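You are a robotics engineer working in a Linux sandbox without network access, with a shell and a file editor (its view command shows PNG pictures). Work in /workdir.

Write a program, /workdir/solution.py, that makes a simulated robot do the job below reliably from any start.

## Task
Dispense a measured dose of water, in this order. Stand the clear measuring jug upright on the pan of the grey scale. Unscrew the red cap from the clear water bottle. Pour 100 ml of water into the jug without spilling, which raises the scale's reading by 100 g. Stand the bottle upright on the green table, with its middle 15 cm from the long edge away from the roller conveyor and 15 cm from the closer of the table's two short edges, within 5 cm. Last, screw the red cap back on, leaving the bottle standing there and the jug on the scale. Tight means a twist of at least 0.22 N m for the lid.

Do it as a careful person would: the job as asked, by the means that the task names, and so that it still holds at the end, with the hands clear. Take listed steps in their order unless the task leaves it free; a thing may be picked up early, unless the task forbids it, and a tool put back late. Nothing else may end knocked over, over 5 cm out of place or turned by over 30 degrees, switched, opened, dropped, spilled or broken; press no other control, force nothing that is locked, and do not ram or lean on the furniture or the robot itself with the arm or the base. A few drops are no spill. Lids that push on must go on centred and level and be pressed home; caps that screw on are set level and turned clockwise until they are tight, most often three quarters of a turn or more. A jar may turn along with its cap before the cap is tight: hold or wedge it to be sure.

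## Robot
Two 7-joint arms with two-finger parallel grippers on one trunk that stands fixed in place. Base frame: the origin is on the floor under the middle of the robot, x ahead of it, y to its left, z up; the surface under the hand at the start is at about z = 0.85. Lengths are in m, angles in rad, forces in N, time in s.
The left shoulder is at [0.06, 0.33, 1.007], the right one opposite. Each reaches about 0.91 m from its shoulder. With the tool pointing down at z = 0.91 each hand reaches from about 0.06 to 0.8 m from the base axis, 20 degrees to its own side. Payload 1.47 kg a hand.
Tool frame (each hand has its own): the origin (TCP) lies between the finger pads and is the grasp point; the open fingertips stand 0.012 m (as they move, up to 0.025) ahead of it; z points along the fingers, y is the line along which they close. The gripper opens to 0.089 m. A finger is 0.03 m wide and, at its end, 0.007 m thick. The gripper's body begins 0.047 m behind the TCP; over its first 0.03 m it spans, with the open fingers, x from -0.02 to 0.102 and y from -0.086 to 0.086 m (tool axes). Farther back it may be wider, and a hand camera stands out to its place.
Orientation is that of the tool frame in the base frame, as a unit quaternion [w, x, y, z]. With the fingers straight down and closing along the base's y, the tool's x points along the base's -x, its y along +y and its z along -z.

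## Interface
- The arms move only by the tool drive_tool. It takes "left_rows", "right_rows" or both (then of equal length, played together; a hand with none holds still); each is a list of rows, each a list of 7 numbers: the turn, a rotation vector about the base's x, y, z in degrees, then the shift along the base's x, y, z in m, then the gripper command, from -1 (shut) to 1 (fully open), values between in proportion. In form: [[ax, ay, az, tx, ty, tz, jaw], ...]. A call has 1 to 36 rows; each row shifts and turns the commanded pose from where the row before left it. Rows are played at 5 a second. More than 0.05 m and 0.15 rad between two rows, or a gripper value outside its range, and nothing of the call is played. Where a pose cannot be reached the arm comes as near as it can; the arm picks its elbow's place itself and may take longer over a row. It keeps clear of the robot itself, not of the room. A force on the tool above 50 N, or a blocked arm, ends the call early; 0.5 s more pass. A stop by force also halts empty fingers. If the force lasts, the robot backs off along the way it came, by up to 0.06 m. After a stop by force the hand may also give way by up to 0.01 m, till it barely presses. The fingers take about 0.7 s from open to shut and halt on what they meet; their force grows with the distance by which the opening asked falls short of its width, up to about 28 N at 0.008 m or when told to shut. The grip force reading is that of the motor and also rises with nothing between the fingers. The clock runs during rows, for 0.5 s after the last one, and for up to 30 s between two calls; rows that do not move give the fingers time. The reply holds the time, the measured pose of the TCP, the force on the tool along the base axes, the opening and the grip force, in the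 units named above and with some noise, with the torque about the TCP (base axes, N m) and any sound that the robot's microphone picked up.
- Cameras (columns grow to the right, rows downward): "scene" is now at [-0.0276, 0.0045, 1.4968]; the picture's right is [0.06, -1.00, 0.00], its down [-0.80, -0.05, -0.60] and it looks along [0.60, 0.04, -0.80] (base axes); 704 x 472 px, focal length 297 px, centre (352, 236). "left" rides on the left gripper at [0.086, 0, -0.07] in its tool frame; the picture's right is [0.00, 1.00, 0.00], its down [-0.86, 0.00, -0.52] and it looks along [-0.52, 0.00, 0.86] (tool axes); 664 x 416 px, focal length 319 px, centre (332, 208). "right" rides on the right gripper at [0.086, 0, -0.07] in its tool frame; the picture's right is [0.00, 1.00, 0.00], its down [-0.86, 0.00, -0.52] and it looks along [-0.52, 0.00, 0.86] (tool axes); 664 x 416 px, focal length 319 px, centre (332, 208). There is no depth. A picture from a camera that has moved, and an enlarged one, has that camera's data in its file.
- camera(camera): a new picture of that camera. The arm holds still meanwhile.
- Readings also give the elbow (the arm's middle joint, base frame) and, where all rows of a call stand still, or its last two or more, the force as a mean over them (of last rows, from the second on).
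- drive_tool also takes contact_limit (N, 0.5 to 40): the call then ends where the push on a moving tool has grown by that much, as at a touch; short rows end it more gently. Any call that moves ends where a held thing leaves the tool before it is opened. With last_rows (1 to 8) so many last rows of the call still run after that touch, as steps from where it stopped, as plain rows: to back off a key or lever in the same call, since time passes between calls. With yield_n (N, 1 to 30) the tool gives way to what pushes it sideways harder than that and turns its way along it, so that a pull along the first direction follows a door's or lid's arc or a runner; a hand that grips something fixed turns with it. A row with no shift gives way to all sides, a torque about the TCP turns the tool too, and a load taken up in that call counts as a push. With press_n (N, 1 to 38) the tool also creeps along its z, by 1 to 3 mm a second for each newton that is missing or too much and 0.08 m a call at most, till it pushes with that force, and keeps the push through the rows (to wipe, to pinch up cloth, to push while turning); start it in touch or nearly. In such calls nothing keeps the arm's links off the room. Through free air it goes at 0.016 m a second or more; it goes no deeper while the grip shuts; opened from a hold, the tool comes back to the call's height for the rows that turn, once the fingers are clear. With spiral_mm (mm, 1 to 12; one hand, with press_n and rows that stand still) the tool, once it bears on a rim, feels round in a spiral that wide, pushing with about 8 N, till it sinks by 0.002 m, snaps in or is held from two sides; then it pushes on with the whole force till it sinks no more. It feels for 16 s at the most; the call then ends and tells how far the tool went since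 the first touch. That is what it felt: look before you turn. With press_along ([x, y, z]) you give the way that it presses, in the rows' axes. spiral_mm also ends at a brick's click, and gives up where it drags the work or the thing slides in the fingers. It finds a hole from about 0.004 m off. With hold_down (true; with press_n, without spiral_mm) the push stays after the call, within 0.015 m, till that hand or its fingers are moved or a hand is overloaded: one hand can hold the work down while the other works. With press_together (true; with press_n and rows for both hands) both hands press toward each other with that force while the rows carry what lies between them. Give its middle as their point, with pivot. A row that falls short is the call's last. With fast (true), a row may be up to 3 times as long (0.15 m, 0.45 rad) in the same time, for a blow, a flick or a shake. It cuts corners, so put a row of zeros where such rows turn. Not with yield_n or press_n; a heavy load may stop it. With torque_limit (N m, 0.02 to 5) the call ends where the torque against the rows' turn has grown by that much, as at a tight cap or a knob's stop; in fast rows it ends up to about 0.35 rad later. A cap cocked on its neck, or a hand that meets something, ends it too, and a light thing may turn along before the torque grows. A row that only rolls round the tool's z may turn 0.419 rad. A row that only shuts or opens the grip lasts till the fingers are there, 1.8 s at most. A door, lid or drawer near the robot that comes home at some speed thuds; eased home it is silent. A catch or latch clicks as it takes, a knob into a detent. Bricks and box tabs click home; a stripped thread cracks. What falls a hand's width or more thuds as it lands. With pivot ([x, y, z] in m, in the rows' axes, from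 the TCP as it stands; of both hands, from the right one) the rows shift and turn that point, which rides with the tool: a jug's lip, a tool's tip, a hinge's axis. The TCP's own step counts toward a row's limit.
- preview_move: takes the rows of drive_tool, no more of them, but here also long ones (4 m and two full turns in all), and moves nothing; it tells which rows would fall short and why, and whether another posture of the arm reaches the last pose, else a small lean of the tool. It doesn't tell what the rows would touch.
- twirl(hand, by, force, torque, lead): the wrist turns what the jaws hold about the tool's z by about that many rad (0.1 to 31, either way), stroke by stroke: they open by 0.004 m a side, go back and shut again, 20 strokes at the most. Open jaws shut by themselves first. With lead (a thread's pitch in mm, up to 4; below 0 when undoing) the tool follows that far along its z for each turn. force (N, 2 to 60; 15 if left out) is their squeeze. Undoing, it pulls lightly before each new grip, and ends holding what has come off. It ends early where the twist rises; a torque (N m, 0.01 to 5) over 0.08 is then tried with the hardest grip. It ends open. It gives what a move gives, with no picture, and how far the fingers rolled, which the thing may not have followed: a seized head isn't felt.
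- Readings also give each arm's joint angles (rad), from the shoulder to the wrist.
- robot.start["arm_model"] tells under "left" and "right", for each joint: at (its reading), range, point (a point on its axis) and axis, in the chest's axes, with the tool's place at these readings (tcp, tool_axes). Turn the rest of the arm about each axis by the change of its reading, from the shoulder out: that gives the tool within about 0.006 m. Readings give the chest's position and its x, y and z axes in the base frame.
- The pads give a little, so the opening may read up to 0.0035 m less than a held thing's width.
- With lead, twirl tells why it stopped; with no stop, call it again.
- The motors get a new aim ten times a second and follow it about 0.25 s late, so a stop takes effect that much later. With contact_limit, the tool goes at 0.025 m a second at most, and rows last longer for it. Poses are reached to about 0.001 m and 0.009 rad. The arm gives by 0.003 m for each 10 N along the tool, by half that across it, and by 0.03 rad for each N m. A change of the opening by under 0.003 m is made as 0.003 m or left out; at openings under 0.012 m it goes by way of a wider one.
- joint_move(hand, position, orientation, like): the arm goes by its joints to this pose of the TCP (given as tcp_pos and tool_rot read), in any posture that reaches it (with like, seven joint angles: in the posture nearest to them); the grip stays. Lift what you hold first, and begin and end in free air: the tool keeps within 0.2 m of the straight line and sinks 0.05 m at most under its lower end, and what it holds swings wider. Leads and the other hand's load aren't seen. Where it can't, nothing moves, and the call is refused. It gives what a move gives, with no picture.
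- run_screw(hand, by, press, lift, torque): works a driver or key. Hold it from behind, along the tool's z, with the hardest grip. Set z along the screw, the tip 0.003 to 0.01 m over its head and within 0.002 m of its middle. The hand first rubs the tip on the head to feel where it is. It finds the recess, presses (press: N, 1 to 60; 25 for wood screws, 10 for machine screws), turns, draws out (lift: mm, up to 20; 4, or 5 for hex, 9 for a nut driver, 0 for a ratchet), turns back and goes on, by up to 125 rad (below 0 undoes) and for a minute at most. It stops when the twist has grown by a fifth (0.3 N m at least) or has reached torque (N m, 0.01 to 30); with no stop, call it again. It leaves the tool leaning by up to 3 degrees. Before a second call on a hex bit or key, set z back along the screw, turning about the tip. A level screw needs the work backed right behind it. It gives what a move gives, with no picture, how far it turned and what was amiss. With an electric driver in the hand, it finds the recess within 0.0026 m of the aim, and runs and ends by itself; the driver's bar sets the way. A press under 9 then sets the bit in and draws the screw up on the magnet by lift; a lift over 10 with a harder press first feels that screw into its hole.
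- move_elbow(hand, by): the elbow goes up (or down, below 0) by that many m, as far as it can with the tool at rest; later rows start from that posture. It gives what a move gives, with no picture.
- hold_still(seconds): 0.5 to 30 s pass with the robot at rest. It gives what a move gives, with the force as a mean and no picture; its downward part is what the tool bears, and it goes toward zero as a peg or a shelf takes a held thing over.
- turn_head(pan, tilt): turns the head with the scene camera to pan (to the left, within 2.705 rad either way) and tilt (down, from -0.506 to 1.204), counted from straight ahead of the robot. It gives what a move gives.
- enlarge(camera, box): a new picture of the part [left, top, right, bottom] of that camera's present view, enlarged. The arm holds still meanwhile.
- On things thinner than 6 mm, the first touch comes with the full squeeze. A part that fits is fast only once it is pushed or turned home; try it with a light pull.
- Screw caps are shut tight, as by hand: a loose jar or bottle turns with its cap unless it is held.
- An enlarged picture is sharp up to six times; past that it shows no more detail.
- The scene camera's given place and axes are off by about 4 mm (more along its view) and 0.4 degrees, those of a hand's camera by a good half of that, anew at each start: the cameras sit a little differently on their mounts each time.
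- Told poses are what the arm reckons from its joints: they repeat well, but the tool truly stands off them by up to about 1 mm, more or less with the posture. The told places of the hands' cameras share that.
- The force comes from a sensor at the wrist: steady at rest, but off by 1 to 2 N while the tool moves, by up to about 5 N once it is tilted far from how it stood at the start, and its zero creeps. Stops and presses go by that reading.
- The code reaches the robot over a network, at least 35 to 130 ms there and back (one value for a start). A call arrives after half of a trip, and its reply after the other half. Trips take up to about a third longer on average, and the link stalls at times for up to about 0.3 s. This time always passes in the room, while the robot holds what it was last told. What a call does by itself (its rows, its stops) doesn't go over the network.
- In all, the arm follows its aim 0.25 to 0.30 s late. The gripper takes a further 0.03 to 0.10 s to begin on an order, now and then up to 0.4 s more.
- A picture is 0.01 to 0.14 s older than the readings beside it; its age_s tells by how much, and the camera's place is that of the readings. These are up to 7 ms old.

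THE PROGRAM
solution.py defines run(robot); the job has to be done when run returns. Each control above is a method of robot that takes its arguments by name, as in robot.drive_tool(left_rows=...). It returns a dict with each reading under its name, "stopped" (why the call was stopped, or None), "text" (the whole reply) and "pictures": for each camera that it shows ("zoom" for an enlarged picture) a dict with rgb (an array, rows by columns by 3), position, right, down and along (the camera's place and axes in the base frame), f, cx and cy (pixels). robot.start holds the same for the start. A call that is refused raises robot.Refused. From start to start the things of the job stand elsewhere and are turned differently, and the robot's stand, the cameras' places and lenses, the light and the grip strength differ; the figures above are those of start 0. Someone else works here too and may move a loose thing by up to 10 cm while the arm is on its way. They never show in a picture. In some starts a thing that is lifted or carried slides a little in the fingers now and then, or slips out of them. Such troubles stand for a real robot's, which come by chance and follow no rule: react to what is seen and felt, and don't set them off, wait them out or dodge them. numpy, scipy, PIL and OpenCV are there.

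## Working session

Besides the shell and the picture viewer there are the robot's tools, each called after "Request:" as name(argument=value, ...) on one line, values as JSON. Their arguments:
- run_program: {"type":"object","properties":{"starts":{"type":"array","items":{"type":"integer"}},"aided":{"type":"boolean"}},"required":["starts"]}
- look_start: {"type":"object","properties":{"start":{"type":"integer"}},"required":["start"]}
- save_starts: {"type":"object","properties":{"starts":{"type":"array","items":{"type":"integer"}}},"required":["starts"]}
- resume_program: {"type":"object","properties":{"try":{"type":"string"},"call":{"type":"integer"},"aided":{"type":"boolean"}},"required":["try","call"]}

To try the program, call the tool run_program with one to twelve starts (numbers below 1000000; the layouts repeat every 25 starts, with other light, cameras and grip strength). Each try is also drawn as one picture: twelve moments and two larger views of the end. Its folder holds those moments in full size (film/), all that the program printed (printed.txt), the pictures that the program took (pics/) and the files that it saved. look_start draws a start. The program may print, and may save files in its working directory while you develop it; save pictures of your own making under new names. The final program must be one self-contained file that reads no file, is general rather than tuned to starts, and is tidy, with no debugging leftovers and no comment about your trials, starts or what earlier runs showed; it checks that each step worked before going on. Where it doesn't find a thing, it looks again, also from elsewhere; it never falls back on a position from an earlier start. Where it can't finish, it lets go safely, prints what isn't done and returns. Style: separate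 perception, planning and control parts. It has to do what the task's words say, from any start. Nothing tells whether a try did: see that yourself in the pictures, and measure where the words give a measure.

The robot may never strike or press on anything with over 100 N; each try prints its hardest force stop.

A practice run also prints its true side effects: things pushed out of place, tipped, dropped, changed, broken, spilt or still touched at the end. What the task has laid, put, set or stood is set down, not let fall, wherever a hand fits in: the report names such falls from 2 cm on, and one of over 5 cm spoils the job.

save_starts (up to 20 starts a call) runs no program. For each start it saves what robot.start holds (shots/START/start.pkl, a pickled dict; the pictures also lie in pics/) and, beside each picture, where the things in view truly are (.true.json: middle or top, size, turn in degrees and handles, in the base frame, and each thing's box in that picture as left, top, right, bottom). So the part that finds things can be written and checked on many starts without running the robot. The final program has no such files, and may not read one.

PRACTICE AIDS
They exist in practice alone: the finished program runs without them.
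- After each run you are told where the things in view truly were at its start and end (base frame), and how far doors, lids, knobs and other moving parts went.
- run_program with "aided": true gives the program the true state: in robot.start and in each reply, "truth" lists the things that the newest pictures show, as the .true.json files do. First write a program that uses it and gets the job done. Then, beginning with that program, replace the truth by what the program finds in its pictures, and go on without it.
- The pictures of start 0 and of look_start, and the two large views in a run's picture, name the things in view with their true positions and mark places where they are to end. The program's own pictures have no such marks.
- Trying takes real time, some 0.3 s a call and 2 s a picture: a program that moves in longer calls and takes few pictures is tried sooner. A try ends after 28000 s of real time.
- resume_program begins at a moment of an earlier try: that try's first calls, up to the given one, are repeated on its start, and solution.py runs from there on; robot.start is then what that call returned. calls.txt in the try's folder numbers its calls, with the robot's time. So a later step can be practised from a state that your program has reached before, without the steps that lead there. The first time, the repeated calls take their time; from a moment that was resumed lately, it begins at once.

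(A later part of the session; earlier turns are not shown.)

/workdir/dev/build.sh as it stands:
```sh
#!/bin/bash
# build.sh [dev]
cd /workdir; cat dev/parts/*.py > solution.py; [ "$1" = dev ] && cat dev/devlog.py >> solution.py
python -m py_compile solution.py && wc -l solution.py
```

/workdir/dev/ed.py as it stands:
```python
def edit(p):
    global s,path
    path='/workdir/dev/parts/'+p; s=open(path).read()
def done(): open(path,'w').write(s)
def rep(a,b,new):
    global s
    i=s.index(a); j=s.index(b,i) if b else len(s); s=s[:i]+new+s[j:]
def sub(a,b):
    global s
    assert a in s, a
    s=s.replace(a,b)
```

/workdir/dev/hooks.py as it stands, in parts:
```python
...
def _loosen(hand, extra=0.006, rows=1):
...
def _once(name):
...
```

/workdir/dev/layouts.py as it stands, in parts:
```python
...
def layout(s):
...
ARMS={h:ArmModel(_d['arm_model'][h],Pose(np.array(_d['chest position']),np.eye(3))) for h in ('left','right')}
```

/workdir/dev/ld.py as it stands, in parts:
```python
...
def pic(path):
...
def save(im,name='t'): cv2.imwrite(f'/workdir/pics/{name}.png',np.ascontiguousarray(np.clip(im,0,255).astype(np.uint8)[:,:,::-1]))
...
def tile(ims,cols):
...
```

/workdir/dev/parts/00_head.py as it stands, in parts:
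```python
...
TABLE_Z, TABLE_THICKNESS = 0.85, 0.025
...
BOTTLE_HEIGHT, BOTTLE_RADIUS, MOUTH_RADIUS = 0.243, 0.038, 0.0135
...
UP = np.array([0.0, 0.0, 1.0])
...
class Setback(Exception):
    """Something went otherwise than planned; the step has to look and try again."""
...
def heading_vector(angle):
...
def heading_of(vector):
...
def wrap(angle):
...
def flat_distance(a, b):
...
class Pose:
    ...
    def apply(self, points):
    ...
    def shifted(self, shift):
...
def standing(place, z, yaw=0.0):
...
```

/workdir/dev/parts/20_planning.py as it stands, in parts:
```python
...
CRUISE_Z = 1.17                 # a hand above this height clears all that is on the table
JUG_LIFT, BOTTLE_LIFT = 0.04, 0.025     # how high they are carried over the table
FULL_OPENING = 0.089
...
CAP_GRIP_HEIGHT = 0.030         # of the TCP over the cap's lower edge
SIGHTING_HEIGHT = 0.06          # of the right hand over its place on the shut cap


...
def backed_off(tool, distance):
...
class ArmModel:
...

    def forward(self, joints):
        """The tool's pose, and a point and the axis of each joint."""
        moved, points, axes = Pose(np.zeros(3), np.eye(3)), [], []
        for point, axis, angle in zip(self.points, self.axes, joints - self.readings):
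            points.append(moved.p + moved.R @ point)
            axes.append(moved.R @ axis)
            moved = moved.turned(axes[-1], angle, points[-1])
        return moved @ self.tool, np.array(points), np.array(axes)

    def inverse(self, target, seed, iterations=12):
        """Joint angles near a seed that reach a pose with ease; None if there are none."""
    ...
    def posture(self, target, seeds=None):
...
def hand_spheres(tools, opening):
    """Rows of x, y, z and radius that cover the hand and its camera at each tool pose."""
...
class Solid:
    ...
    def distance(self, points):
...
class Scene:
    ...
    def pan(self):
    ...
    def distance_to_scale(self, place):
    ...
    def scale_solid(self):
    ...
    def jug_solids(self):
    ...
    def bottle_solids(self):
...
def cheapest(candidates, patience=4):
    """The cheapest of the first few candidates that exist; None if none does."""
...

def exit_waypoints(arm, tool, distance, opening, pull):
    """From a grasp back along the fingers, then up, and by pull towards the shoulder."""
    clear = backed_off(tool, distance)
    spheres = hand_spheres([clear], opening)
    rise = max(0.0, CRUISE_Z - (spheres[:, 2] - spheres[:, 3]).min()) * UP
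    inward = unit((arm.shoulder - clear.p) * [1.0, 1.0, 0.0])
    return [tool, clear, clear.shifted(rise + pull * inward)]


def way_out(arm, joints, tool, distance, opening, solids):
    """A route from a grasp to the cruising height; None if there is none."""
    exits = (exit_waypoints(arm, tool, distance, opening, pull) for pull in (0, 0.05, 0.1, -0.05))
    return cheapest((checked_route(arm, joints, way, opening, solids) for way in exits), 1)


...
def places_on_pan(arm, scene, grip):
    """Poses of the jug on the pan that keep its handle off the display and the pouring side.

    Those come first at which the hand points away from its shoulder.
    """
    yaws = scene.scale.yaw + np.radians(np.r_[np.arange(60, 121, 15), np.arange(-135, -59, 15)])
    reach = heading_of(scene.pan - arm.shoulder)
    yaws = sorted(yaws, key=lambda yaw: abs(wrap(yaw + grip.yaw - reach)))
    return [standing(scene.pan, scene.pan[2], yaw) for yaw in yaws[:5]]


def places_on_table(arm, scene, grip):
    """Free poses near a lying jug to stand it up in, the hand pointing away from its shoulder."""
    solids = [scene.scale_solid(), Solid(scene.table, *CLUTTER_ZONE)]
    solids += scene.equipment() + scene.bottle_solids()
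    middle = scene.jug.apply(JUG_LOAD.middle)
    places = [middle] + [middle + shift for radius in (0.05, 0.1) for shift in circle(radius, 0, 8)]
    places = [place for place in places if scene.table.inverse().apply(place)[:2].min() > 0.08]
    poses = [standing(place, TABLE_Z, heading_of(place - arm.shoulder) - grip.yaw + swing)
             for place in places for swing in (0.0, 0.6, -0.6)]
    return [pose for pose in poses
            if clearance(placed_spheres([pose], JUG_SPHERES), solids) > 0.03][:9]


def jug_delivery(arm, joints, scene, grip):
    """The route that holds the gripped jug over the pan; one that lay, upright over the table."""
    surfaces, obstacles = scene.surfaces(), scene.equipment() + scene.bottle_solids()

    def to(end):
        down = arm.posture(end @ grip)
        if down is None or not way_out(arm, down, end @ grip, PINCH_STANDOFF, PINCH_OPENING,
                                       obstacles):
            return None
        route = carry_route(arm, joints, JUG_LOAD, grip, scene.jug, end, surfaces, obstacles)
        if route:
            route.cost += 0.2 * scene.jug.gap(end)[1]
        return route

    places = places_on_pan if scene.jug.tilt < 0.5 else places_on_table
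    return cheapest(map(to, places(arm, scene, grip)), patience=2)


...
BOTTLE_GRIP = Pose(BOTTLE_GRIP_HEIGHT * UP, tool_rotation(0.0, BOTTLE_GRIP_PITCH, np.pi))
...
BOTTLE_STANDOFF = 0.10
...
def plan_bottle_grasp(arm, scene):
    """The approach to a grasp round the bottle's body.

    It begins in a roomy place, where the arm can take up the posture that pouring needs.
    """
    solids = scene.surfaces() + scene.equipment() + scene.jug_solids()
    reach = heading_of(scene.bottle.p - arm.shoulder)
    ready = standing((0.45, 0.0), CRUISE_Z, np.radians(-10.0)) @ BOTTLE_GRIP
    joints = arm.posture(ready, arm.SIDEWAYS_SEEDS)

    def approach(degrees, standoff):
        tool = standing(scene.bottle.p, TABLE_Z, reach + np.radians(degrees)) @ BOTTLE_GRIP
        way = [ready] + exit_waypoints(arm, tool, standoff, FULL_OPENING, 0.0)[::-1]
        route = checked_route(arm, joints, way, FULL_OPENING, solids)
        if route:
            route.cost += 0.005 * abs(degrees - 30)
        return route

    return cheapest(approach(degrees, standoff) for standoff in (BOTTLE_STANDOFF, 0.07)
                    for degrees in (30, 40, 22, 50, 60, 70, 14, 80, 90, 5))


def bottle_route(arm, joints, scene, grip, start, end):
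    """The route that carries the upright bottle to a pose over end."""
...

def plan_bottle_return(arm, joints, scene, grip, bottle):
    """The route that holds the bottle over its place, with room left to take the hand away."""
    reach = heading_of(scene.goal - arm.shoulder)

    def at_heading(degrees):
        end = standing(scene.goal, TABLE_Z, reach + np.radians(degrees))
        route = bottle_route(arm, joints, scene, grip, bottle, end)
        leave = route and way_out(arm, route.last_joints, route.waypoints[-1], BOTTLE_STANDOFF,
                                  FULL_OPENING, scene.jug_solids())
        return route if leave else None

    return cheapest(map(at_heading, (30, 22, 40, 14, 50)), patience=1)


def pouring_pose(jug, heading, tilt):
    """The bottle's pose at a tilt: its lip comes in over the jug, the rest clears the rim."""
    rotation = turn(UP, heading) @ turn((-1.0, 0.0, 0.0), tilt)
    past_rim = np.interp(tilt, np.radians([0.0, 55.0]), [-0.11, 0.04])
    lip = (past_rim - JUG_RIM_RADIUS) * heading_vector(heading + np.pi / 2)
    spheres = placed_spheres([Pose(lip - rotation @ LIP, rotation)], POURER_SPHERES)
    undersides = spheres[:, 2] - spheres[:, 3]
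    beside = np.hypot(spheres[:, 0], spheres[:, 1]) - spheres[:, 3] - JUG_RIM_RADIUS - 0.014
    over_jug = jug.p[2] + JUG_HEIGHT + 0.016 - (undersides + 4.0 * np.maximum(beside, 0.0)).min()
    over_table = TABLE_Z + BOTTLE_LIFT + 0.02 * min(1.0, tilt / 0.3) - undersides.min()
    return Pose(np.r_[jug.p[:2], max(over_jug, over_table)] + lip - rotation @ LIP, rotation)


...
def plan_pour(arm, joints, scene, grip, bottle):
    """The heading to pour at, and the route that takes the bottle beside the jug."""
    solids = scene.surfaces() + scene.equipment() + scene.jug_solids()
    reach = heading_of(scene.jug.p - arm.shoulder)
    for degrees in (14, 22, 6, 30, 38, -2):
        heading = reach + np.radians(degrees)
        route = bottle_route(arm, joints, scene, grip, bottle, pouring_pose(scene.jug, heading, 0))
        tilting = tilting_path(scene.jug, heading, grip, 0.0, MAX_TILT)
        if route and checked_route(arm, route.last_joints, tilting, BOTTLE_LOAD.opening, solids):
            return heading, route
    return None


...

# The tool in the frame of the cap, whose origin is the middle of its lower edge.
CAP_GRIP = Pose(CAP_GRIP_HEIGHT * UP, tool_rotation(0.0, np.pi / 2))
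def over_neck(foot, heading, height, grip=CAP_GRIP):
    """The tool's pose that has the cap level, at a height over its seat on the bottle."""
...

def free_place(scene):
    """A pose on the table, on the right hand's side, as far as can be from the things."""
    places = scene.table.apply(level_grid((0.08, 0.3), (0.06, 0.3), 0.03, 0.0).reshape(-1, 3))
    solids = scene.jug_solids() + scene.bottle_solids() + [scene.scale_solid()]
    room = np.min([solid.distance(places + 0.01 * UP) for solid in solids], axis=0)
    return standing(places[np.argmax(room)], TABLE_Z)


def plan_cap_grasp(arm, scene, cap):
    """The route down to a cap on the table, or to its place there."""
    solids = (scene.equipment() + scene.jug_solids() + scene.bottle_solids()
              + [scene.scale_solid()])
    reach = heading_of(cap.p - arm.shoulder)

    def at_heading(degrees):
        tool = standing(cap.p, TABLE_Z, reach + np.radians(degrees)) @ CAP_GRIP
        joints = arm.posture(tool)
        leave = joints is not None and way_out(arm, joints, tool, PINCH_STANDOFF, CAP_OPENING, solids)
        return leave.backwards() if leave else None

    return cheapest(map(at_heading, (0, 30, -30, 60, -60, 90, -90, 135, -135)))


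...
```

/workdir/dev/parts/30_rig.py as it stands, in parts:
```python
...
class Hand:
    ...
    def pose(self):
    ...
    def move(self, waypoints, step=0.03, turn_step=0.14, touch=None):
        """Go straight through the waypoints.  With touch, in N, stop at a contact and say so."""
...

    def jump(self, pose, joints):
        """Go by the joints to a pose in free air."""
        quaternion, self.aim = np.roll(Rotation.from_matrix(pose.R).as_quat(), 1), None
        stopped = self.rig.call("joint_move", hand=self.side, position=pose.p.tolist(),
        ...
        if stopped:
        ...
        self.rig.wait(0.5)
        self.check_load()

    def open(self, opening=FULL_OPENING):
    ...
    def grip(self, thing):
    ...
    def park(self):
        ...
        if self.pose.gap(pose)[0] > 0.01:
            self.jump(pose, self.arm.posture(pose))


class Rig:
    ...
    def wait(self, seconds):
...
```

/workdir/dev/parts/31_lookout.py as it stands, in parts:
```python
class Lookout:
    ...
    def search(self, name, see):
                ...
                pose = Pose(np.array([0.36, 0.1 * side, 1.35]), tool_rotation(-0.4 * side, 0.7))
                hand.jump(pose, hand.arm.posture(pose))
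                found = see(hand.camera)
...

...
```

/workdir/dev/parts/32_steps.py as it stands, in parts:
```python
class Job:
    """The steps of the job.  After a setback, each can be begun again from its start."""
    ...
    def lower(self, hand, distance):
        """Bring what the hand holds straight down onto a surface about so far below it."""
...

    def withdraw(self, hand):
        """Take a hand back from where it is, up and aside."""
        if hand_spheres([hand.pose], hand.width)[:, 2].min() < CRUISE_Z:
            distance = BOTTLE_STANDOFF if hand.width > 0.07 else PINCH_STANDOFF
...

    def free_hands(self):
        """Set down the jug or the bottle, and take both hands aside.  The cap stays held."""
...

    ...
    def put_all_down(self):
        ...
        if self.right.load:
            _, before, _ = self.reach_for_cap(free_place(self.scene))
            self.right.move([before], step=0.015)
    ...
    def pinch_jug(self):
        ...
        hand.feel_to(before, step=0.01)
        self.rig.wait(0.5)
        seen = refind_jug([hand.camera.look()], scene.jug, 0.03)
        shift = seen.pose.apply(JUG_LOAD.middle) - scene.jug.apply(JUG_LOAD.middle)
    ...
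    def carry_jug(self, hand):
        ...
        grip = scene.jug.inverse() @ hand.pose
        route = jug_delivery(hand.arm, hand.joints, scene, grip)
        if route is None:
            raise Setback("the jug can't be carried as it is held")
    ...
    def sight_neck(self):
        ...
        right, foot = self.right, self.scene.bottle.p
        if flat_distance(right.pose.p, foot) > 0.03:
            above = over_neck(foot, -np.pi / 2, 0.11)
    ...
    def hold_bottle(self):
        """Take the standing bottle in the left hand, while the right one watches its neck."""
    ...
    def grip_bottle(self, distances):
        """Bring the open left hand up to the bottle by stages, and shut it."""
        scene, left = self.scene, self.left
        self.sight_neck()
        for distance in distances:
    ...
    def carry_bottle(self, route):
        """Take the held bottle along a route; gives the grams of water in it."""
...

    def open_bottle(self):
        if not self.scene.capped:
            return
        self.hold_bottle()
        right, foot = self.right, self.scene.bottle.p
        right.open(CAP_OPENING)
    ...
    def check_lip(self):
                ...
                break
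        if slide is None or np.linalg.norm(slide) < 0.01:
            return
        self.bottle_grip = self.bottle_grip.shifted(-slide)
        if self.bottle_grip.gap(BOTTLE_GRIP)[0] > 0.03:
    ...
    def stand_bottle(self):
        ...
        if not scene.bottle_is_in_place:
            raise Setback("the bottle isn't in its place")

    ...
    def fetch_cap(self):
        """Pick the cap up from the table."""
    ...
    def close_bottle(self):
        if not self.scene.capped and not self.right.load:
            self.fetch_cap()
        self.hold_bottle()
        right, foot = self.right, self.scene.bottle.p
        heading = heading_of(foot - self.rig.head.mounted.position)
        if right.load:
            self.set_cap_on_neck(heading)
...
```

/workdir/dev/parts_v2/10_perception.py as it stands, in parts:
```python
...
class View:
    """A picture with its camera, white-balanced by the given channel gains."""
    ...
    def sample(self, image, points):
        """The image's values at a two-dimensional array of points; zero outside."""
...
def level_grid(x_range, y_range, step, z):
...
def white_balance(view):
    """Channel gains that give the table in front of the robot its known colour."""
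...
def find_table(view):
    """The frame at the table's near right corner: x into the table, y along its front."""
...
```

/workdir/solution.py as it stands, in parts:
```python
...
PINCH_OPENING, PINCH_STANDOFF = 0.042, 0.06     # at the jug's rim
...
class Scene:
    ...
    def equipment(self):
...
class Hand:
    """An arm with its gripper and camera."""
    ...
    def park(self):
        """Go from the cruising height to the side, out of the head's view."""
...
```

```bash
cd /workdir; cp -r dev/parts dev/parts_v3; cat > /tmp/e.py <<'EOF'
exec(open('/workdir/dev/ed.py').read())
edit('20_planning.py')
sub('''SIGHTING_HEIGHT = 0.06          # of the right hand over its place on the shut cap
''','''# Heights of the right hand over its place on the shut cap: to look, and to come and go.
SIGHTING_HEIGHT, HOVER_HEIGHT = 0.06, 0.11
''')
sub('''    def forward(self, joints):
''','''    def heading_to(self, place):
        return heading_of(place - self.shoulder)

    def inward(self, place):
        """The level direction from a place to the shoulder."""
        return -heading_vector(self.heading_to(place))

    def forward(self, joints):
''')
rep('def exit_waypoints','def way_out','''def rise_to_cruise(tool, opening):
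    spheres = hand_spheres([tool], opening)
    return max(0.0, CRUISE_Z - (spheres[:, 2] - spheres[:, 3]).min())


def exit_waypoints(arm, tool, distance, opening, pull):
    """From a grasp back along the fingers, then up, and by pull towards the shoulder."""
    clear = backed_off(tool, min(distance, rise_to_cruise(tool, opening)))
    rise = rise_to_cruise(clear, opening) * UP
    return [tool, clear, clear.shifted(rise + pull * arm.inward(clear.p))]


''')
sub('reach = heading_of(scene.pan - arm.shoulder)','reach = arm.heading_to(scene.pan)')
sub('heading_of(place - arm.shoulder) - grip.yaw','arm.heading_to(place) - grip.yaw')
sub('heading_of(scene.bottle.p - arm.shoulder)','arm.heading_to(scene.bottle.p)')
sub('heading_of(scene.jug.p - arm.shoulder)','arm.heading_to(scene.jug.p)')
sub('heading_of(cap.p - arm.shoulder)','arm.heading_to(cap.p)')
sub('''def jug_delivery(arm, joints, scene, grip):
    """The route that holds the gripped jug over the pan; one that lay, upright over the table."""
''','''def jug_delivery(arm, joints, scene, grip, short=0.0):
    """The route that holds the gripped jug over the pan; one that lay, upright over the table.

    It ends by short nearer to the shoulder than the middle of the pan.
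    """
''')
sub('''    return cheapest(map(to, places(arm, scene, grip)), patience=2)
''','''    return cheapest((to(end.shifted(short * arm.inward(end.p)))
                     for end in places(arm, scene, grip)), patience=2)
''')
rep('def plan_bottle_return','def pouring_pose','''def plan_bottle_move(arm, joints, scene, grip, bottle, places):
    """The route that holds the bottle over one of some places, with room to let go there."""

    def to(place, degrees):
        end = standing(place, TABLE_Z, arm.heading_to(place) + np.radians(degrees))
        route = bottle_route(arm, joints, scene, grip, bottle, end)
        leave = route and way_out(arm, route.last_joints, route.waypoints[-1], BOTTLE_STANDOFF,
                                  FULL_OPENING, scene.jug_solids())
        return route if leave else None

    return cheapest((to(place, degrees) for place in places for degrees in (30, 22, 40, 14, 50)),
                    patience=1)


''')
sub('''# The tool in the frame of the cap, whose''','''# ---- The cap -------------------------------------------------------------------------

# The tool in the frame of the cap, whose''')
rep('def free_place','def plan_cap_grasp','''def reaches_over(arm, place):
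    """Whether the hand can work on the cap of a bottle that stands there."""
    return arm.posture(over_neck(place, arm.heading_to(place), HOVER_HEIGHT)) is not None


def watching_place(arm, foot):
    """The place nearest to a bottle's foot that the hand reaches over."""
    places = (foot + short * arm.inward(foot) for short in np.arange(0.0, 0.2, 0.02))
    return next((place for place in places if reaches_over(arm, place)), foot)


def spare_places(scene, solids):
    """Places on the right hand's side of the table, each with its distance from some solids."""
    places = scene.table.apply(level_grid((0.08, 0.33), (0.06, 0.31), 0.03, 0.0).reshape(-1, 3))
    return places, np.min([solid.distance(places + 0.01 * UP) for solid in solids], axis=0)


def uncapping_places(arm, scene):
    """Free places for the bottle, other than its last, that the hand reaches over with ease."""
    places, room = spare_places(scene, scene.jug_solids() + [scene.scale_solid()])
    places = sorted(places[room > BOTTLE_RADIUS + 0.03],
                    key=lambda place: flat_distance(place, scene.bottle.p))
    return (place for place in places if flat_distance(place, scene.goal) > 0.07
            and reaches_over(arm, place - 0.02 * arm.inward(place)))


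def place_for_cap(scene):
    """A pose on the table, as far as can be from the things."""
    places, room = spare_places(
        scene, scene.jug_solids() + scene.bottle_solids() + [scene.scale_solid()])
    return standing(places[np.argmax(room)], TABLE_Z)


''')
done()

edit('30_rig.py')
rep('    def jump(self','        quaternion, self.aim','''    def jump(self, pose, joints=None):
        """Go by the joints to a pose in free air."""
        joints = self.arm.posture(pose) if joints is None else joints
        if joints is None:
            raise Setback(f"the {self.side} hand doesn't reach that far")
''')
sub('self.jump(pose, self.arm.posture(pose))','self.jump(pose)')
done()
edit('31_lookout.py')
sub('hand.jump(pose, hand.arm.posture(pose))','hand.jump(pose)')
done()

edit('32_steps.py')
sub('if hand_spheres([hand.pose], hand.width)[:, 2].min() < CRUISE_Z:','if rise_to_cruise(hand.pose, hand.width) > 0.005:')
sub('free_place(self.scene)','place_for_cap(self.scene)')
sub('''        route = jug_delivery(hand.arm, hand.joints, scene, grip)
''','''        route = cheapest((jug_delivery(hand.arm, hand.joints, scene, grip, short)
                          for short in (0.0, 0.007, 0.014)), patience=1)
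''')
rep('''        if flat_distance(right.pose.p, foot) > 0.03:''','''            self.rig.wait(0.5)
            seen.append''','''        place, reach = watching_place(right.arm, foot), right.arm.heading_to(foot)
        if flat_distance(right.pose.p, place) > 0.03:
            right.jump(over_neck(place, reach - np.pi / 2, HOVER_HEIGHT))
        first = np.sign(wrap(right.pose.yaw - reach)) * np.pi / 2
        seen = []
        for swings in ([first], [0.0, -first]):
            right.move([over_neck(place, reach + swing, SIGHTING_HEIGHT) for swing in swings])
''')
sub('''    def open_bottle(self):
        if not self.scene.capped:
            return
        self.hold_bottle()
''','''    def move_bottle(self, places):
        """Stand the held bottle on the first of some places that will do, and grip it anew."""
        left = self.left
        self.withdraw(self.right)
        route = plan_bottle_move(left.arm, left.joints, self.scene, self.bottle_grip,
                                 left.pose @ self.bottle_grip.inverse(), places)
        if route is None:
            raise Setback("the left hand can't move the bottle as it is held")
        self.carry_bottle(route)
        self.lower(left, BOTTLE_LIFT)
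        left.open()
        self.grip_bottle(distances=(0.0,))

    def open_bottle(self):
        if not self.scene.capped:
            return
        self.hold_bottle()
        if not reaches_over(self.right.arm, self.scene.bottle.p):
            self.move_bottle(uncapping_places(self.right.arm, self.scene))
''')
rep('''        scene, left = self.scene, self.left
        route = plan_bottle_return''','''            raise Setback("the bottle isn't in its place")''','''        self.move_bottle([self.scene.goal])
        if not self.scene.bottle_is_in_place:
''')
sub('''            self.fetch_cap()
        self.hold_bottle()
''','''            self.fetch_cap()
        self.hold_bottle()
        if not self.scene.bottle_is_in_place:
            self.stand_bottle()
''')
sub('''        if slide is None or np.linalg.norm(slide) < 0.01:
            return
''','''        else:
            raise Setback("the bottle's neck isn't where it should be")
        if np.linalg.norm(slide) < 0.01:
            return
''')
done()
EOF
python /tmp/e.py; cat > dev/t31.py <<'EOF'
exec(open('/workdir/dev/ld.py').read()); exec(open('/workdir/dev/layouts.py').read())
rng=np.random.default_rng(0)
L,R=ARMS['left'],ARMS['right']
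for k in range(25):
    sc=layout(k); b0=sc.bottle.p.copy()
    print(k,'d_goal %.2f'%flat_distance(b0,sc.goal),end=' | ')
    sc.jug=standing(sc.pan,sc.pan[2],rng.choice([0,np.pi]))
    for trial in range(4):
        while True:
            b=b0+(0 if trial==0 else 0.1)*heading_vector(rng.uniform(-1,1.5))
            if trial==3: b=pouring_pose(sc.jug,L.heading_to(sc.jug.p)+np.radians(14),0).p
            if sc.distance_to_scale(b)>0.04 or trial in (0,3): break
            b0=b0-[0.002,0,0]
        sc.bottle=standing(b,TABLE_Z)
        t=time.time()
        r=plan_bottle_grasp(L,sc)
        if r is None: print('NOGRASP',b[:2].round(2),end='; '); continue
        sc.bottle=r.waypoints[-1]@BOTTLE_GRIP.inverse()
        if reaches_over(R,b): print('ok',end='; '); continue
        w=watching_place(R,b)
        m=plan_bottle_move(L,r.last_joints,sc,BOTTLE_GRIP,sc.bottle,uncapping_places(R,sc))
        print(b[:2].round(2),'short %.2f'%flat_distance(w,b), 'NOMOVE' if m is None else m.waypoints[-1].p[:2].round(2),'%.0fs'%(time.time()-t),end='; ')
    print()
EOF
python dev/t31.py
```

```text
0 d_goal 0.14 | ok; ok; ok; ok; 
1 d_goal 0.07 | ok; ok; ok; [ 0.61 -0.13] short 0.10 [ 0.52 -0.15] 1s; 
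2 d_goal 0.04 | ok; ok; ok; [ 0.59 -0.22] short 0.06 [ 0.55 -0.22] 0s; 
3 d_goal 0.19 | ok; [0.48 0.08] short 0.08 [ 0.46 -0.05] 0s; ok; [ 0.6  -0.17] short 0.08 [ 0.55 -0.23] 1s; 
4 d_goal 0.10 | ok; [ 0.49 -0.  ] short 0.02 [ 0.48 -0.05] 0s; [ 0.5 -0. ] short 0.04 [ 0.48 -0.05] 0s; [ 0.66 -0.18] short 0.14 [ 0.54 -0.26] 1s; 
5 d_goal 0.02 | ok; ok; ok; [ 0.6  -0.17] short 0.08 [ 0.55 -0.23] 1s; 
6 d_goal 0.07 | ok; [ 0.58 -0.11] short 0.04 [ 0.52 -0.15] 1s; [0.51 0.01] short 0.04 [ 0.46 -0.03] 0s; [ 0.61 -0.13] short 0.10 [ 0.52 -0.15] 1s; 
7 d_goal 0.12 | ok; [0.5  0.01] short 0.04 [ 0.46 -0.05] 0s; ok; [ 0.6  -0.17] short 0.08 [ 0.55 -0.23] 1s; 
8 d_goal 0.06 | ok; ok; ok; [ 0.55 -0.17] short 0.02 [ 0.53 -0.17] 0s; 
9 d_goal 0.21 | ok; [0.5 0.1] short 0.10 [ 0.46 -0.05] 0s; ok; [ 0.6  -0.17] short 0.08 [ 0.55 -0.23] 1s; 
10 d_goal 0.06 | ok; [ 0.58 -0.27] short 0.02 [ 0.54 -0.31] 1s; [ 0.59 -0.33] short 0.02 [ 0.54 -0.34] 0s; [ 0.65 -0.22] short 0.12 [ 0.54 -0.19] 1s; 
11 d_goal 0.06 | ok; ok; [ 0.53 -0.1 ] short 0.02 [ 0.49 -0.09] 0s; [ 0.61 -0.13] short 0.10 [ 0.52 -0.15] 1s; 
12 d_goal 0.03 | ok; ok; ok; [ 0.61 -0.13] short 0.10 [ 0.52 -0.15] 1s; 
13 d_goal 0.14 | ok; [0.48 0.03] short 0.04 [ 0.43 -0.  ] 0s; [0.4  0.08] short 0.02 [ 0.4 -0. ] 0s; [ 0.61 -0.13] short 0.10 [ 0.52 -0.15] 1s; 
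14 d_goal 0.08 | ok; ok; ok; [ 0.67 -0.13] short 0.16 [ 0.54 -0.21] 1s; 
15 d_goal 0.21 | ok; ok; ok; ok; 
16 d_goal 0.02 | ok; ok; ok; [ 0.6  -0.17] short 0.08 [ 0.55 -0.23] 1s; 
17 d_goal 0.07 | ok; ok; ok; [ 0.56 -0.13] short 0.06 [ 0.53 -0.15] 0s; 
18 d_goal 0.07 | ok; ok; ok; [ 0.6  -0.17] short 0.08 [ 0.55 -0.23] 1s; 
19 d_goal 0.11 | ok; ok; ok; [ 0.59 -0.22] short 0.06 [ 0.55 -0.22] 0s; 
20 d_goal 0.07 | ok; ok; ok; [ 0.66 -0.18] short 0.14 [ 0.54 -0.26] 1s; 
21 d_goal 0.02 | ok; ok; ok; [ 0.59 -0.22] short 0.06 [ 0.55 -0.22] 0s; 
22 d_goal 0.04 | ok; [ 0.63 -0.18] short 0.08 [ 0.54 -0.26] 1s; [ 0.55 -0.09] short 0.02 [ 0.51 -0.11] 0s; [ 0.66 -0.18] short 0.14 [ 0.54 -0.26] 1s; 
23 d_goal 0.16 | ok; ok; ok; ok; 
24 d_goal 0.10 | [ 0.58 -0.16] short 0.04 [ 0.51 -0.11] 1s; [ 0.65 -0.24] short 0.08 [ 0.54 -0.26] 1s; [ 0.68 -0.16] short 0.14 [ 0.54 -0.26] 1s; [ 0.66 -0.18] short 0.14 [ 0.54 -0.26] 1s; 
```

```bash
cd /workdir; cat > /tmp/e.py <<'EOF'
exec(open('/workdir/dev/ed.py').read())
edit('32_steps.py')
rep('    def withdraw(self, hand):','    def free_hands','''    def back_away(self, hand):
        """Take a hand back along its fingers, and up to the cruising height."""
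        if rise_to_cruise(hand.pose, hand.width) > 0.005:
            distance = BOTTLE_STANDOFF if hand.width > 0.07 else PINCH_STANDOFF
            route = way_out(hand.arm, hand.joints, hand.pose, distance, hand.width,
                            self.scene.equipment())
            plain = exit_waypoints(hand.arm, hand.pose, distance, hand.width, 0.05)
            hand.move((route.waypoints if route else plain)[1:])

    def withdraw(self, hand):
        self.back_away(hand)
        hand.park()

''')
sub('''        self.withdraw(self.right)
        route = plan_bottle_move''','''        self.back_away(self.right)
        route = plan_bottle_move''')
done()
EOF
python /tmp/e.py
cat >> dev/hooks.py <<'EOF'
_mv3 = Hand.move
def _mv4(self, w, step=0.03, **k):
    if self.load == "bottle" and k.get("touch") and step == 0.012 and _JOB2 and flat_distance(self.pose.p, _JOB2[0].scene.pan) < 0.195 and _once("lateslip"):
        _loosen(self, 0.004)
    return _mv3(self, w, step=step, **k)
Hand.move = _mv4
_JOB2 = []
_sv = Job.survey
def _sv2(self):
    _JOB2[:] = [self]; return _sv(self)
Job.survey = _sv2
EOF
dev/build.sh dev; echo '_MAP={(0.452,0.013):"tiltslip",(0.491,-0.1):"lateslip"}' >> solution.py; cat dev/hooks.py >> solution.py; python -m py_compile solution.py
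```

```text
2211 solution.py
```

Request:
run_program(starts=[124,109,104,110,21,22], aided=true)

```text
start 124: the program ran to its end; ended at 561 s after 356 calls; force stops 0; side effects: none; picture: runs/027_start124/film.png
truly, at the start (base frame, m): measuring jug middle [0.428, 0.16, 0.922], turned 123.0 degrees; kitchen scale pan top [0.7, 0.002, 0.868], turned 180.0 degrees; deionised water bottle middle [0.585, -0.161, 0.971], turned 134.0 degrees; deburring table top [0.5, 0.13, 0.85], turned 180.0 degrees; lid middle [0.585, -0.161, 1.085], turned 134.0 degrees
truly, at the end (base frame, m): measuring jug middle [0.676, 0.005, 0.94], turned 150.0 degrees; kitchen scale pan top [0.7, 0.002, 0.868], turned 180.0 degrees; deionised water bottle middle [0.489, -0.2, 0.971], turned 121.0 degrees; deburring table top [0.5, 0.13, 0.85], turned 180.0 degrees; lid middle [0.489, -0.2, 1.086], turned 20.0 degrees
truly, parts that move: kitchen scale tare button slides from 0 (shut) to 2 (open) mm: -0 at the start, -0 to -0 on the way, -0 at the end; abrasive disc turns from 0 (shut) to 360 (open) degrees: 0 at the start, 0 to 0 on the way, 0 at the end; deburrer switch turns from 0 (shut) to 60 (open) degrees: 0 at the start, 0 to 0 on the way, 0 at the end
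Poured 99 g.
All steps are done.

start 109: the program ran to its end; ended at 251 s after 139 calls; force stops 1, the hardest at 50 N; side effects: white spirit is still touched; white spirit/cap is still touched; picture: runs/027_start109/film.png
truly, at the start (base frame, m): measuring jug middle [0.414, 0.248, 0.922], turned -140.0 degrees; kitchen scale pan top [0.65, 0.002, 0.868], turned 180.0 degrees; deionised water bottle middle [0.452, 0.013, 0.971], turned 45.0 degrees; deburring table top [0.45, 0.13, 0.85], turned 180.0 degrees; lid middle [0.452, 0.013, 1.085], turned 45.0 degrees; kitchen scale tare button middle [0.595, 0.106, 0.869], slid to -0.0 (shut 0.0, open 0.002); silver tube sample middle [0.491, 0.398, 0.87], turned -83.0 degrees; kitchen scale middle [0.65, 0.02, 0.859], turned 180.0 degrees
truly, at the end (base frame, m): measuring jug middle [0.636, 0.002, 0.94], turned 179.0 degrees; deionised water bottle middle [0.609, -0.176, 0.972], turned 30.0 degrees; deburring table top [0.45, 0.13, 0.85], turned 180.0 degrees; lid middle [0.28, -0.46, 1.251], turned 139.0 degrees; kitchen scale middle [0.65, 0.02, 0.859], turned 180.0 degrees; silver tube sample middle [0.89, -0.085, 0.958], turned 180.0 degrees; lid middle [0.92, -0.24, 1.065], turned -90.0 degrees; motor oil bottle middle [0.92, -0.24, 0.961], turned -90.0 degrees
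truly, parts that move: kitchen scale tare button slides from 0 (shut) to 2 (open) mm: -0 at the start, -0 to -0 on the way, -0 at the end; abrasive disc turns from 0 (shut) to 360 (open) degrees: 0 at the start, 0 to 0 on the way, 0 at the end; deburrer switch turns from 0 (shut) to 60 (open) degrees: 0 at the start, 0 to 0 on the way, 0 at the end
HOOK {'name': 'tiltslip', 'done': True}
Trying again: the bottle's neck isn't where it should be.
Trying again: the left hand fell short of its aim.
Trying again: the left hand was stopped in row 3 (left hand): the force on the tool passed its limit at 50 N (the readings are from after the stop); the commanded pose is now the measured one.
Trying again: the left hand fell short of its aim.
Stopped: the left hand was stopped in row 2 (left hand): the arm was blocked; the commanded pose is now the measured one. Not done: pour the water; stand the bottle in its place; screw the cap on; clear the hands.
The hands could not be cleared: the left hand fell short of its aim.

start 104: the program ran to its end; ended at 93 s after 63 calls; force stops 0; side effects: none; picture: runs/027_start104/film.png
truly, at the start (base frame, m): measuring jug middle [0.423, 0.158, 0.922], turned -60.0 degrees; kitchen scale pan top [0.7, 0.002, 0.868], turned 180.0 degrees; deionised water bottle middle [0.491, -0.1, 0.971], turned 99.0 degrees; deburring table top [0.5, 0.13, 0.85], turned 180.0 degrees; lid middle [0.491, -0.1, 1.085], turned 99.0 degrees; kitchen scale tare button middle [0.645, 0.106, 0.869], slid to -0.0 (shut 0.0, open 0.002)
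truly, at the end (base frame, m): measuring jug middle [0.709, -0.011, 0.94], turned -49.0 degrees; kitchen scale pan top [0.7, 0.002, 0.868], turned 180.0 degrees; deionised water bottle middle [0.491, -0.1, 0.971], turned 99.0 degrees; deburring table top [0.5, 0.13, 0.85], turned 180.0 degrees; lid middle [0.491, -0.1, 1.085], turned 99.0 degrees; kitchen scale tare button middle [0.645, 0.106, 0.869], slid to -0.0 (shut 0.0, open 0.002); kitchen scale middle [0.7, 0.02, 0.859], turned 180.0 degrees; silver tube sample middle [0.94, -0.085, 0.958], turned 180.0 degrees; abrasive disc middle [0.88, 0.315, 0.949], turned to 0.0 degrees (shut 0.0, open 360.0); silver tube sample middle [0.541, 0.398, 0.87], turned -83.0 degrees; lid middle [0.97, -0.24, 1.065], turned -90.0 degrees
truly, parts that move: kitchen scale tare button slides from 0 (shut) to 2 (open) mm: -0 at the start, -0 to -0 on the way, -0 at the end; abrasive disc turns from 0 (shut) to 360 (open) degrees: 0 at the start, 0 to 0 on the way, 0 at the end; deburrer switch turns from 0 (shut) to 60 (open) degrees: 0 at the start, 0 to 0 on the way, 0 at the end
Trying again: the left hand fell short of its aim.
Trying again: the left hand fell short of its aim.
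Trying again: the left hand fell short of its aim.
Trying again: the left hand fell short of its aim.
Stopped: the left hand fell short of its aim. Not done: stand the jug on the scale; unscrew the cap; pour the water; stand the bottle in its place; screw the cap on; clear the hands.
The hands could not be cleared: the left hand fell short of its aim.

start 110: the program ran to its end; ended at 501 s after 310 calls; force stops 0; side effects: none; picture: runs/027_start110/film.png
truly, at the start (base frame, m): measuring jug middle [0.523, 0.226, 0.922], turned 4.0 degrees; kitchen scale pan top [0.7, -0.048, 0.868], turned 180.0 degrees; deionised water bottle middle [0.494, -0.309, 0.971], turned -81.0 degrees; deburring table top [0.5, 0.08, 0.85], turned 180.0 degrees; lid middle [0.494, -0.309, 1.085], turned -81.0 degrees; kitchen scale tare button middle [0.645, 0.056, 0.869], slid to -0.0 (shut 0.0, open 0.002)
truly, at the end (base frame, m): measuring jug middle [0.709, -0.043, 0.94], turned 15.0 degrees; kitchen scale pan top [0.7, -0.048, 0.868], turned 180.0 degrees; deionised water bottle middle [0.483, -0.315, 0.971], turned -89.0 degrees; deburring table top [0.5, 0.08, 0.85], turned 180.0 degrees; lid middle [0.483, -0.315, 1.086], turned 159.0 degrees
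truly, parts that move: kitchen scale tare button slides from 0 (shut) to 2 (open) mm: -0 at the start, -0 to -0 on the way, -0 at the end; deburrer switch turns from 0 (shut) to 60 (open) degrees: 0 at the start, 0 to 0 on the way, 0 at the end; abrasive disc turns from 0 (shut) to 360 (open) degrees: 0 at the start, 0 to 0 on the way, 0 at the end
Poured 99 g.
All steps are done.

start 21: the program ran to its end; ended at 490 s after 308 calls; force stops 0; side effects: none; picture: runs/027_start21/film.png
truly, at the start (base frame, m): measuring jug middle [0.407, 0.203, 0.922], turned -8.0 degrees; kitchen scale pan top [0.65, -0.048, 0.868], turned 180.0 degrees; deionised water bottle middle [0.464, -0.25, 0.971], turned -15.0 degrees; deburring table top [0.45, 0.08, 0.85], turned 180.0 degrees; lid middle [0.464, -0.25, 1.085], turned -15.0 degrees; kitchen scale tare button middle [0.595, 0.056, 0.869], slid to -0.0 (shut 0.0, open 0.002); silver tube sample middle [0.491, 0.348, 0.87], turned -83.0 degrees; kitchen scale middle [0.65, -0.03, 0.859], turned 180.0 degrees
truly, at the end (base frame, m): measuring jug middle [0.666, -0.055, 0.94], turned -14.0 degrees; kitchen scale pan top [0.65, -0.048, 0.868], turned 180.0 degrees; deionised water bottle middle [0.437, -0.252, 0.971], turned -17.0 degrees; deburring table top [0.45, 0.08, 0.85], turned 180.0 degrees; lid middle [0.437, -0.252, 1.086], turned -130.0 degrees
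truly, parts that move: kitchen scale tare button slides from 0 (shut) to 2 (open) mm: -0 at the start, -0 to -0 on the way, -0 at the end; deburrer switch turns from 0 (shut) to 60 (open) degrees: 0 at the start, 0 to 0 on the way, 0 at the end; abrasive disc turns from 0 (shut) to 360 (open) degrees: 0 at the start, 0 to 0 on the way, 0 at the end
Poured 99 g.
All steps are done.

start 22: the program ran to its end; ended at 498 s after 331 calls; force stops 0; side effects: none; picture: runs/027_start22/film.png
truly, at the start (base frame, m): measuring jug middle [0.573, 0.248, 0.922], turned 42.0 degrees; kitchen scale pan top [0.7, 0.002, 0.868], turned 180.0 degrees; deionised water bottle middle [0.531, -0.191, 0.971], turned 108.0 degrees; deburring table top [0.5, 0.13, 0.85], turned -180.0 degrees; lid middle [0.531, -0.191, 1.085], turned 108.0 degrees
truly, at the end (base frame, m): measuring jug middle [0.709, 0.006, 0.94], turned 29.0 degrees; kitchen scale pan top [0.7, 0.002, 0.868], turned -180.0 degrees; deionised water bottle middle [0.494, -0.202, 0.971], turned 106.0 degrees; deburring table top [0.5, 0.13, 0.85], turned -180.0 degrees; lid middle [0.494, -0.202, 1.086], turned 2.0 degrees
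truly, parts that move: kitchen scale tare button slides from 0 (shut) to 2 (open) mm: -0 at the start, -0 to -0 on the way, -0 at the end; deburrer switch turns from 0 (shut) to 60 (open) degrees: 0 at the start, 0 to 0 on the way, 0 at the end; abrasive disc turns from 0 (shut) to 360 (open) degrees: 0 at the start, 0 to 0 on the way, 0 at the end
Poured 100 g.
All steps are done.
```

```bash
cd /workdir; grep -n "find_table\|find_scale" runs/027_start110/log.txt | head -5; grep -n "find_table" runs/02[467]_start*/log.txt | cut -c1-120; echo; tail -42 runs/027_start104/log.txt | cut -c1-260
```

```text
13:    find_table -> P([ 0.3383 -0.458   0.85  ] z[0. 0. 1.] yaw 0 tilt 0)
15:    find_scale -> S(P([ 0.6992 -0.0349  0.85  ] z[0. 0. 1.] yaw 89 tilt 0) q=0.79)
17:    find_scale -> S(P([ 0.6983 -0.0347  0.85  ] z[0. 0. 1.] yaw 89 tilt 0) q=0.88)
92:    find_scale -> S(P([ 0.6978 -0.0348  0.85  ] z[0. 0. 1.] yaw 89 tilt 0) q=0.83)
104:    find_scale -> S(P([ 0.6977 -0.0348  0.85  ] z[0. 0. 1.] yaw 90 tilt 0) q=0.84)
runs/024_start112/log.txt:13:    find_table -> P([ 0.2885 -0.296   0.85  ] z[0. 0. 1.] yaw 0 tilt 0)
runs/024_start113/log.txt:13:    find_table -> P([ 0.2838 -0.3075  0.85  ] z[0. 0. 1.] yaw -0 tilt 0)
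runs/024_start114/log.txt:13:    find_table -> P([ 0.342  -0.3035  0.85  ] z[0. 0. 1.] yaw 0 tilt 0)
runs/024_start115/log.txt:13:    find_table -> P([ 0.2418 -0.401   0.85  ] z[0. 0. 1.] yaw 0 tilt 0)
runs/024_start116/log.txt:13:    find_table -> P([ 0.2854 -0.3495  0.85  ] z[0. 0. 1.] yaw -0 tilt 0)
runs/024_start117/log.txt:13:    find_table -> P([ 0.248 -0.302  0.85 ] z[0. 0. 1.] yaw 0 tilt 0)
runs/024_start118/log.txt:13:    find_table -> P([ 0.2978 -0.3545  0.85  ] z[0. 0. 1.] yaw 1 tilt 0)
runs/024_start119/log.txt:13:    find_table -> P([ 0.2926 -0.4055  0.85  ] z[0. 0. 1.] yaw -0 tilt 0)
runs/024_start120/log.txt:13:    find_table -> P([ 0.3321 -0.35    0.85  ] z[0. 0. 1.] yaw 0 tilt 0)
runs/024_start121/log.txt:13:    find_table -> P([ 0.2823 -0.383   0.85  ] z[0. 0. 1.] yaw 0 tilt 0)
runs/024_start122/log.txt:13:    find_table -> P([ 0.3477 -0.359   0.85  ] z[0. 0. 1.] yaw 0 tilt 0)
runs/024_start123/log.txt:13:    find_table -> P([ 0.2449 -0.404   0.85  ] z[0. 0. 1.] yaw 0 tilt 0)
runs/026_start100/log.txt:13:    find_table -> P([ 0.2449 -0.392   0.85  ] z[0. 0. 1.] yaw 0 tilt 0)
runs/026_start101/log.txt:13:    find_table -> P([ 0.2854 -0.302   0.85  ] z[0. 0. 1.] yaw 0 tilt 0)
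runs/026_start102/log.txt:13:    find_table -> P([ 0.2885 -0.401   0.85  ] z[0. 0. 1.] yaw 0 tilt 0)
runs/026_start104/log.txt:13:    find_table -> P([ 0.3321 -0.35    0.85  ] z[0. 0. 1.] yaw 0 tilt 0)
runs/026_start105/log.txt:13:    find_table -> P([ 0.2854 -0.353   0.85  ] z[0. 0. 1.] yaw 0 tilt 0)
runs/026_start108/log.txt:13:    find_table -> P([ 0.2438 -0.35    0.85  ] z[0. 0. 1.] yaw -0 tilt 0)
runs/026_start109/log.txt:13:    find_table -> P([ 0.2885 -0.35    0.85  ] z[0. 0. 1.] yaw 0 tilt 0)
runs/026_start110/log.txt:13:    find_table -> P([ 0.3383 -0.458   0.85  ] z[0. 0. 1.] yaw 0 tilt 0)
runs/027_start104/log.txt:13:    find_table -> P([ 0.3321 -0.35    0.85  ] z[0. 0. 1.] yaw 0 tilt 0)
runs/027_start109/log.txt:13:    find_table -> P([ 0.2869 -0.3495  0.85  ] z[0. 0. 1.] yaw -0 tilt 0)
runs/027_start110/log.txt:13:    find_table -> P([ 0.3383 -0.458   0.85  ] z[0. 0. 1.] yaw 0 tilt 0)
runs/027_start124/log.txt:13:    find_table -> P([ 0.3347 -0.3495  0.85  ] z[0. 0. 1.] yaw -0 tilt 0)
runs/027_start21/log.txt:13:    find_table -> P([ 0.2885 -0.401   0.85  ] z[0. 0. 1.] yaw 0 tilt 0)
runs/027_start22/log.txt:13:    find_table -> P([ 0.3383 -0.353   0.85  ] z[0. 0. 1.] yaw 0 tilt 0)

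== exception in withdraw Setback('the left hand fell short of its aim')
== exception in free_hands Setback('the left hand fell short of its aim')
== exception in clear_up Setback('the left hand fell short of its aim')
== clear_up
== free_hands
55 t=84.1 drive_tool right_rows=3 | [0.28, -0.4604, 1.2702] q[0.0, -0.5, -0.3, 1.6, -0.2, 2.1, 1.3] F[-0.1, 0.3, 0.1] T[-0.03, 0.0, -0.01] w0.0888
== withdraw
== back_away
56 t=85.5 drive_tool left_rows=3 | [0.6702, 0.0748, 1.1357] q[0.4, 0.8, -0.0, 0.4, 0.1, 1.7, 0.1] F[0.3, 0.1, 0.1] T[-0.01, 0.05, -0.01] w0.0888
== withdraw
== back_away
57 t=86.3 drive_tool left_rows=4 | [0.669, 0.0759, 1.1389] q[0.4, 0.8, -0.0, 0.4, 0.1, 1.7, 0.1] F[0.4, 0.0, -0.1] T[-0.01, 0.06, -0.01] w0.0888
== exception in back_away Setback('the left hand fell short of its aim')
== exception in withdraw Setback('the left hand fell short of its aim')
== exception in free_hands Setback('the left hand fell short of its aim')
== exception in clear_up Setback('the left hand fell short of its aim')
== clear_up
== free_hands
58 t=87.4 drive_tool right_rows=3 | [0.28, -0.4604, 1.2702] q[0.0, -0.5, -0.3, 1.6, -0.2, 2.1, 1.3] F[-0.2, 0.2, 0.1] T[-0.02, -0.01, -0.01] w0.0888
== withdraw
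== back_away
59 t=88.6 drive_tool left_rows=3 | [0.6691, 0.0758, 1.1387] q[0.4, 0.8, -0.0, 0.4, 0.1, 1.7, 0.1] F[0.5, -0.3, -0.1] T[0.04, 0.06, 0.0] w0.0888
== withdraw
== back_away
60 t=89.4 drive_tool left_rows=4 | [0.6672, 0.0759, 1.1406] q[0.4, 0.8, -0.0, 0.4, 0.1, 1.7, 0.1] F[0.5, -0.2, 0.0] T[0.02, 0.07, 0.0] w0.0888
== exception in back_away Setback('the left hand fell short of its aim')
== exception in withdraw Setback('the left hand fell short of its aim')
== exception in free_hands Setback('the left hand fell short of its aim')
== exception in clear_up Setback('the left hand fell short of its aim')
== put_all_down
== free_hands
61 t=90.6 drive_tool right_rows=3 | [0.28, -0.4604, 1.2702] q[0.0, -0.5, -0.3, 1.6, -0.2, 2.1, 1.3] F[-0.1, 0.3, 0.3] T[-0.05, 0.01, -0.01] w0.0888
== withdraw
== back_away
62 t=91.8 drive_tool left_rows=3 | [0.6672, 0.0758, 1.1406] q[0.4, 0.8, -0.0, 0.4, 0.1, 1.7, 0.1] F[0.2, -0.1, -0.1] T[0.01, 0.03, 0.0] w0.0888
== withdraw
== back_away
63 t=92.6 drive_tool left_rows=4 | [0.666, 0.0769, 1.1434] q[0.4, 0.8, -0.0, 0.4, 0.1, 1.7, 0.1] F[0.2, -0.2, -0.3] T[0.02, 0.03, 0.0] w0.0888
== exception in back_away Setback('the left hand fell short of its aim')
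== exception in withdraw Setback('the left hand fell short of its aim')
== exception in free_hands Setback('the left hand fell short of its aim')
== exception in put_all_down Setback('the left hand fell short of its aim')
```

```bash
cd /workdir; grep -n -B12 -m1 "exception in back_away" runs/027_start104/log.txt | cut -c1-230; grep -A8 "== withdraw" runs/026_start104/log.txt | head -12 | cut -c1-230; ls runs/027_start110/pics | head -5; cat > dev/t32.py <<'EOF'
exec(open('/workdir/dev/ld.py').read())
ims=[]
for r in ('027_start110','024_start121'):
    fs=sorted(glob.glob(f'/workdir/runs/{r}/pics/*scene.png'))
    v0=View(pic(fs[0])); g=white_balance(v0)
    for f in fs[1:3]:
        v=View(pic(f),g); print(f,g,find_table(v).p)
    grid = level_grid((0.1, 0.75), (-0.8, 0.6), 0.003, TABLE_Z)
    colours = cv2.GaussianBlur(v.sample(v.rgb, grid), (0, 0), 1.0)
    green = (2 * colours[..., 1] - colours[..., 0] - colours[..., 2]) / (colours.sum(2) + 1)
    mask = ((green > 0.02) & (green < 0.15) & (colours[..., 1] > 50)).astype(np.uint8)
    ims+= [cv2.resize(colours[::-1,::-1],None,fx=1.5,fy=1.5), cv2.resize(np.dstack([mask*255,np.clip(green*2000,0,255),np.clip(green*2000,0,255)])[::-1,::-1].astype(np.float32),None,fx=1.5,fy=1.5)]
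save(tile(ims,2))
EOF
python dev/t32.py
```

```text
88-      truth jug [0.707, -0.01, 0.955] -51.0 4  INHAND [0.0073 0.06   0.0619]
89-    REST left jug [ 0.37 -0.11 -1.62]
90-45 t=None enlarge camera=scene box=[302, 159, 390, 247]
91-    find_scale -> S(P([0.6865 0.0197 0.85  ] z[0. 0. 1.] yaw 90 tilt 0) q=0.72)
92-== lower
93-46 t=72.9 drive_tool left_rows=10 contact_limit=3.0 | [0.7085, 0.0557, 0.9998] q[0.4, 0.7, -0.1, 0.9, 0.1, 1.3, 0.1] F[0.8, -0.2, 0.0] T[0.1, 0.18, -0.01] w0.0048 {'stopped': "stopped in row 5 (left hand): the force on the tool
94-      truth jug [0.707, -0.011, 0.944] -51.0 3  INHAND [0.0077 0.0608 0.0617]
95-47 t=74.3 drive_tool left_rows=3 | [0.7085, 0.0557, 0.9998] q[0.4, 0.7, -0.1, 0.9, 0.1, 1.3, 0.1] F[0.5, -0.1, 0.1] T[0.01, 0.08, 0.01] w0.0422
96-      truth jug [0.709, -0.011, 0.94] -49.0 0 
97-== withdraw
98-== back_away
99-48 t=75.9 drive_tool left_rows=7 | [0.6743, 0.0728, 1.1294] q[0.4, 0.8, -0.1, 0.4, 0.1, 1.7, 0.1] F[0.5, -0.1, -0.3] T[0.02, 0.04, -0.01] w0.0422
100:== exception in back_away Setback('the left hand fell short of its aim')
== withdraw
21 t=33.9 drive_tool left_rows=3 | [0.4237, 0.2285, 1.0305] q[0.4, -0.5, -0.2, 2.3, 0.0, 1.1, -0.2] F[0.1, 0.2, 0.4] T[-0.04, 0.02, 0.01] w0.0622
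== withdraw
22 t=35.7 drive_tool left_rows=6 | [0.4158, 0.2374, 1.1942] q[0.4, -0.4, -0.1, 1.8, 0.0, 1.6, -0.2] F[0.3, -0.3, -0.2] T[0.04, 0.03, 0.0] w0.0622
23 t=38.1 joint_move hand=left | [0.2802, 0.4605, 1.2704] q[-0.0, -0.5, -0.3, 1.6, -0.1, 2.1, 1.2] F[0.3, -0.2, 0.2] T[0.03, 0.05, 0.0] w0.0622
24 t=39.1 hold_still seconds=0.5 L F[0.1, 0.0, 0.0] T[-0.03, 0.01, 0.0] R F[-0.3, 0.1, -0.1]
25 t=None enlarge camera=scene box=[302, 160, 390, 248]
    find_scale -> S(P([0.6869 0.0195 0.85  ] z[0. 0. 1.] yaw 90 tilt 0) q=0.77)
26 t=None enlarge camera=scene box=[332, 128, 460, 256]
    find_bottle -> [ 0.4815 -0.0971  0.85  ]
27 t=None enlarge camera=scene box=[223, 202, 340, 319]
--
000_left.json
000_left.png
000_right.json
000_right.png
000_scene.json
/workdir/runs/027_start110/pics/008_scene.png [0.966  1.0215 1.0125] [ 0.3388 -0.457   0.85  ]
/workdir/runs/027_start110/pics/009_scene.png [0.966  1.0215 1.0125] [ 0.3383 -0.458   0.85  ]
/workdir/runs/024_start121/pics/008_scene.png [1.0055 1.0372 0.9572] [ 0.2833 -0.3835  0.85  ]
/workdir/runs/024_start121/pics/009_scene.png [1.0055 1.0372 0.9572] [ 0.2823 -0.383   0.85  ]
```

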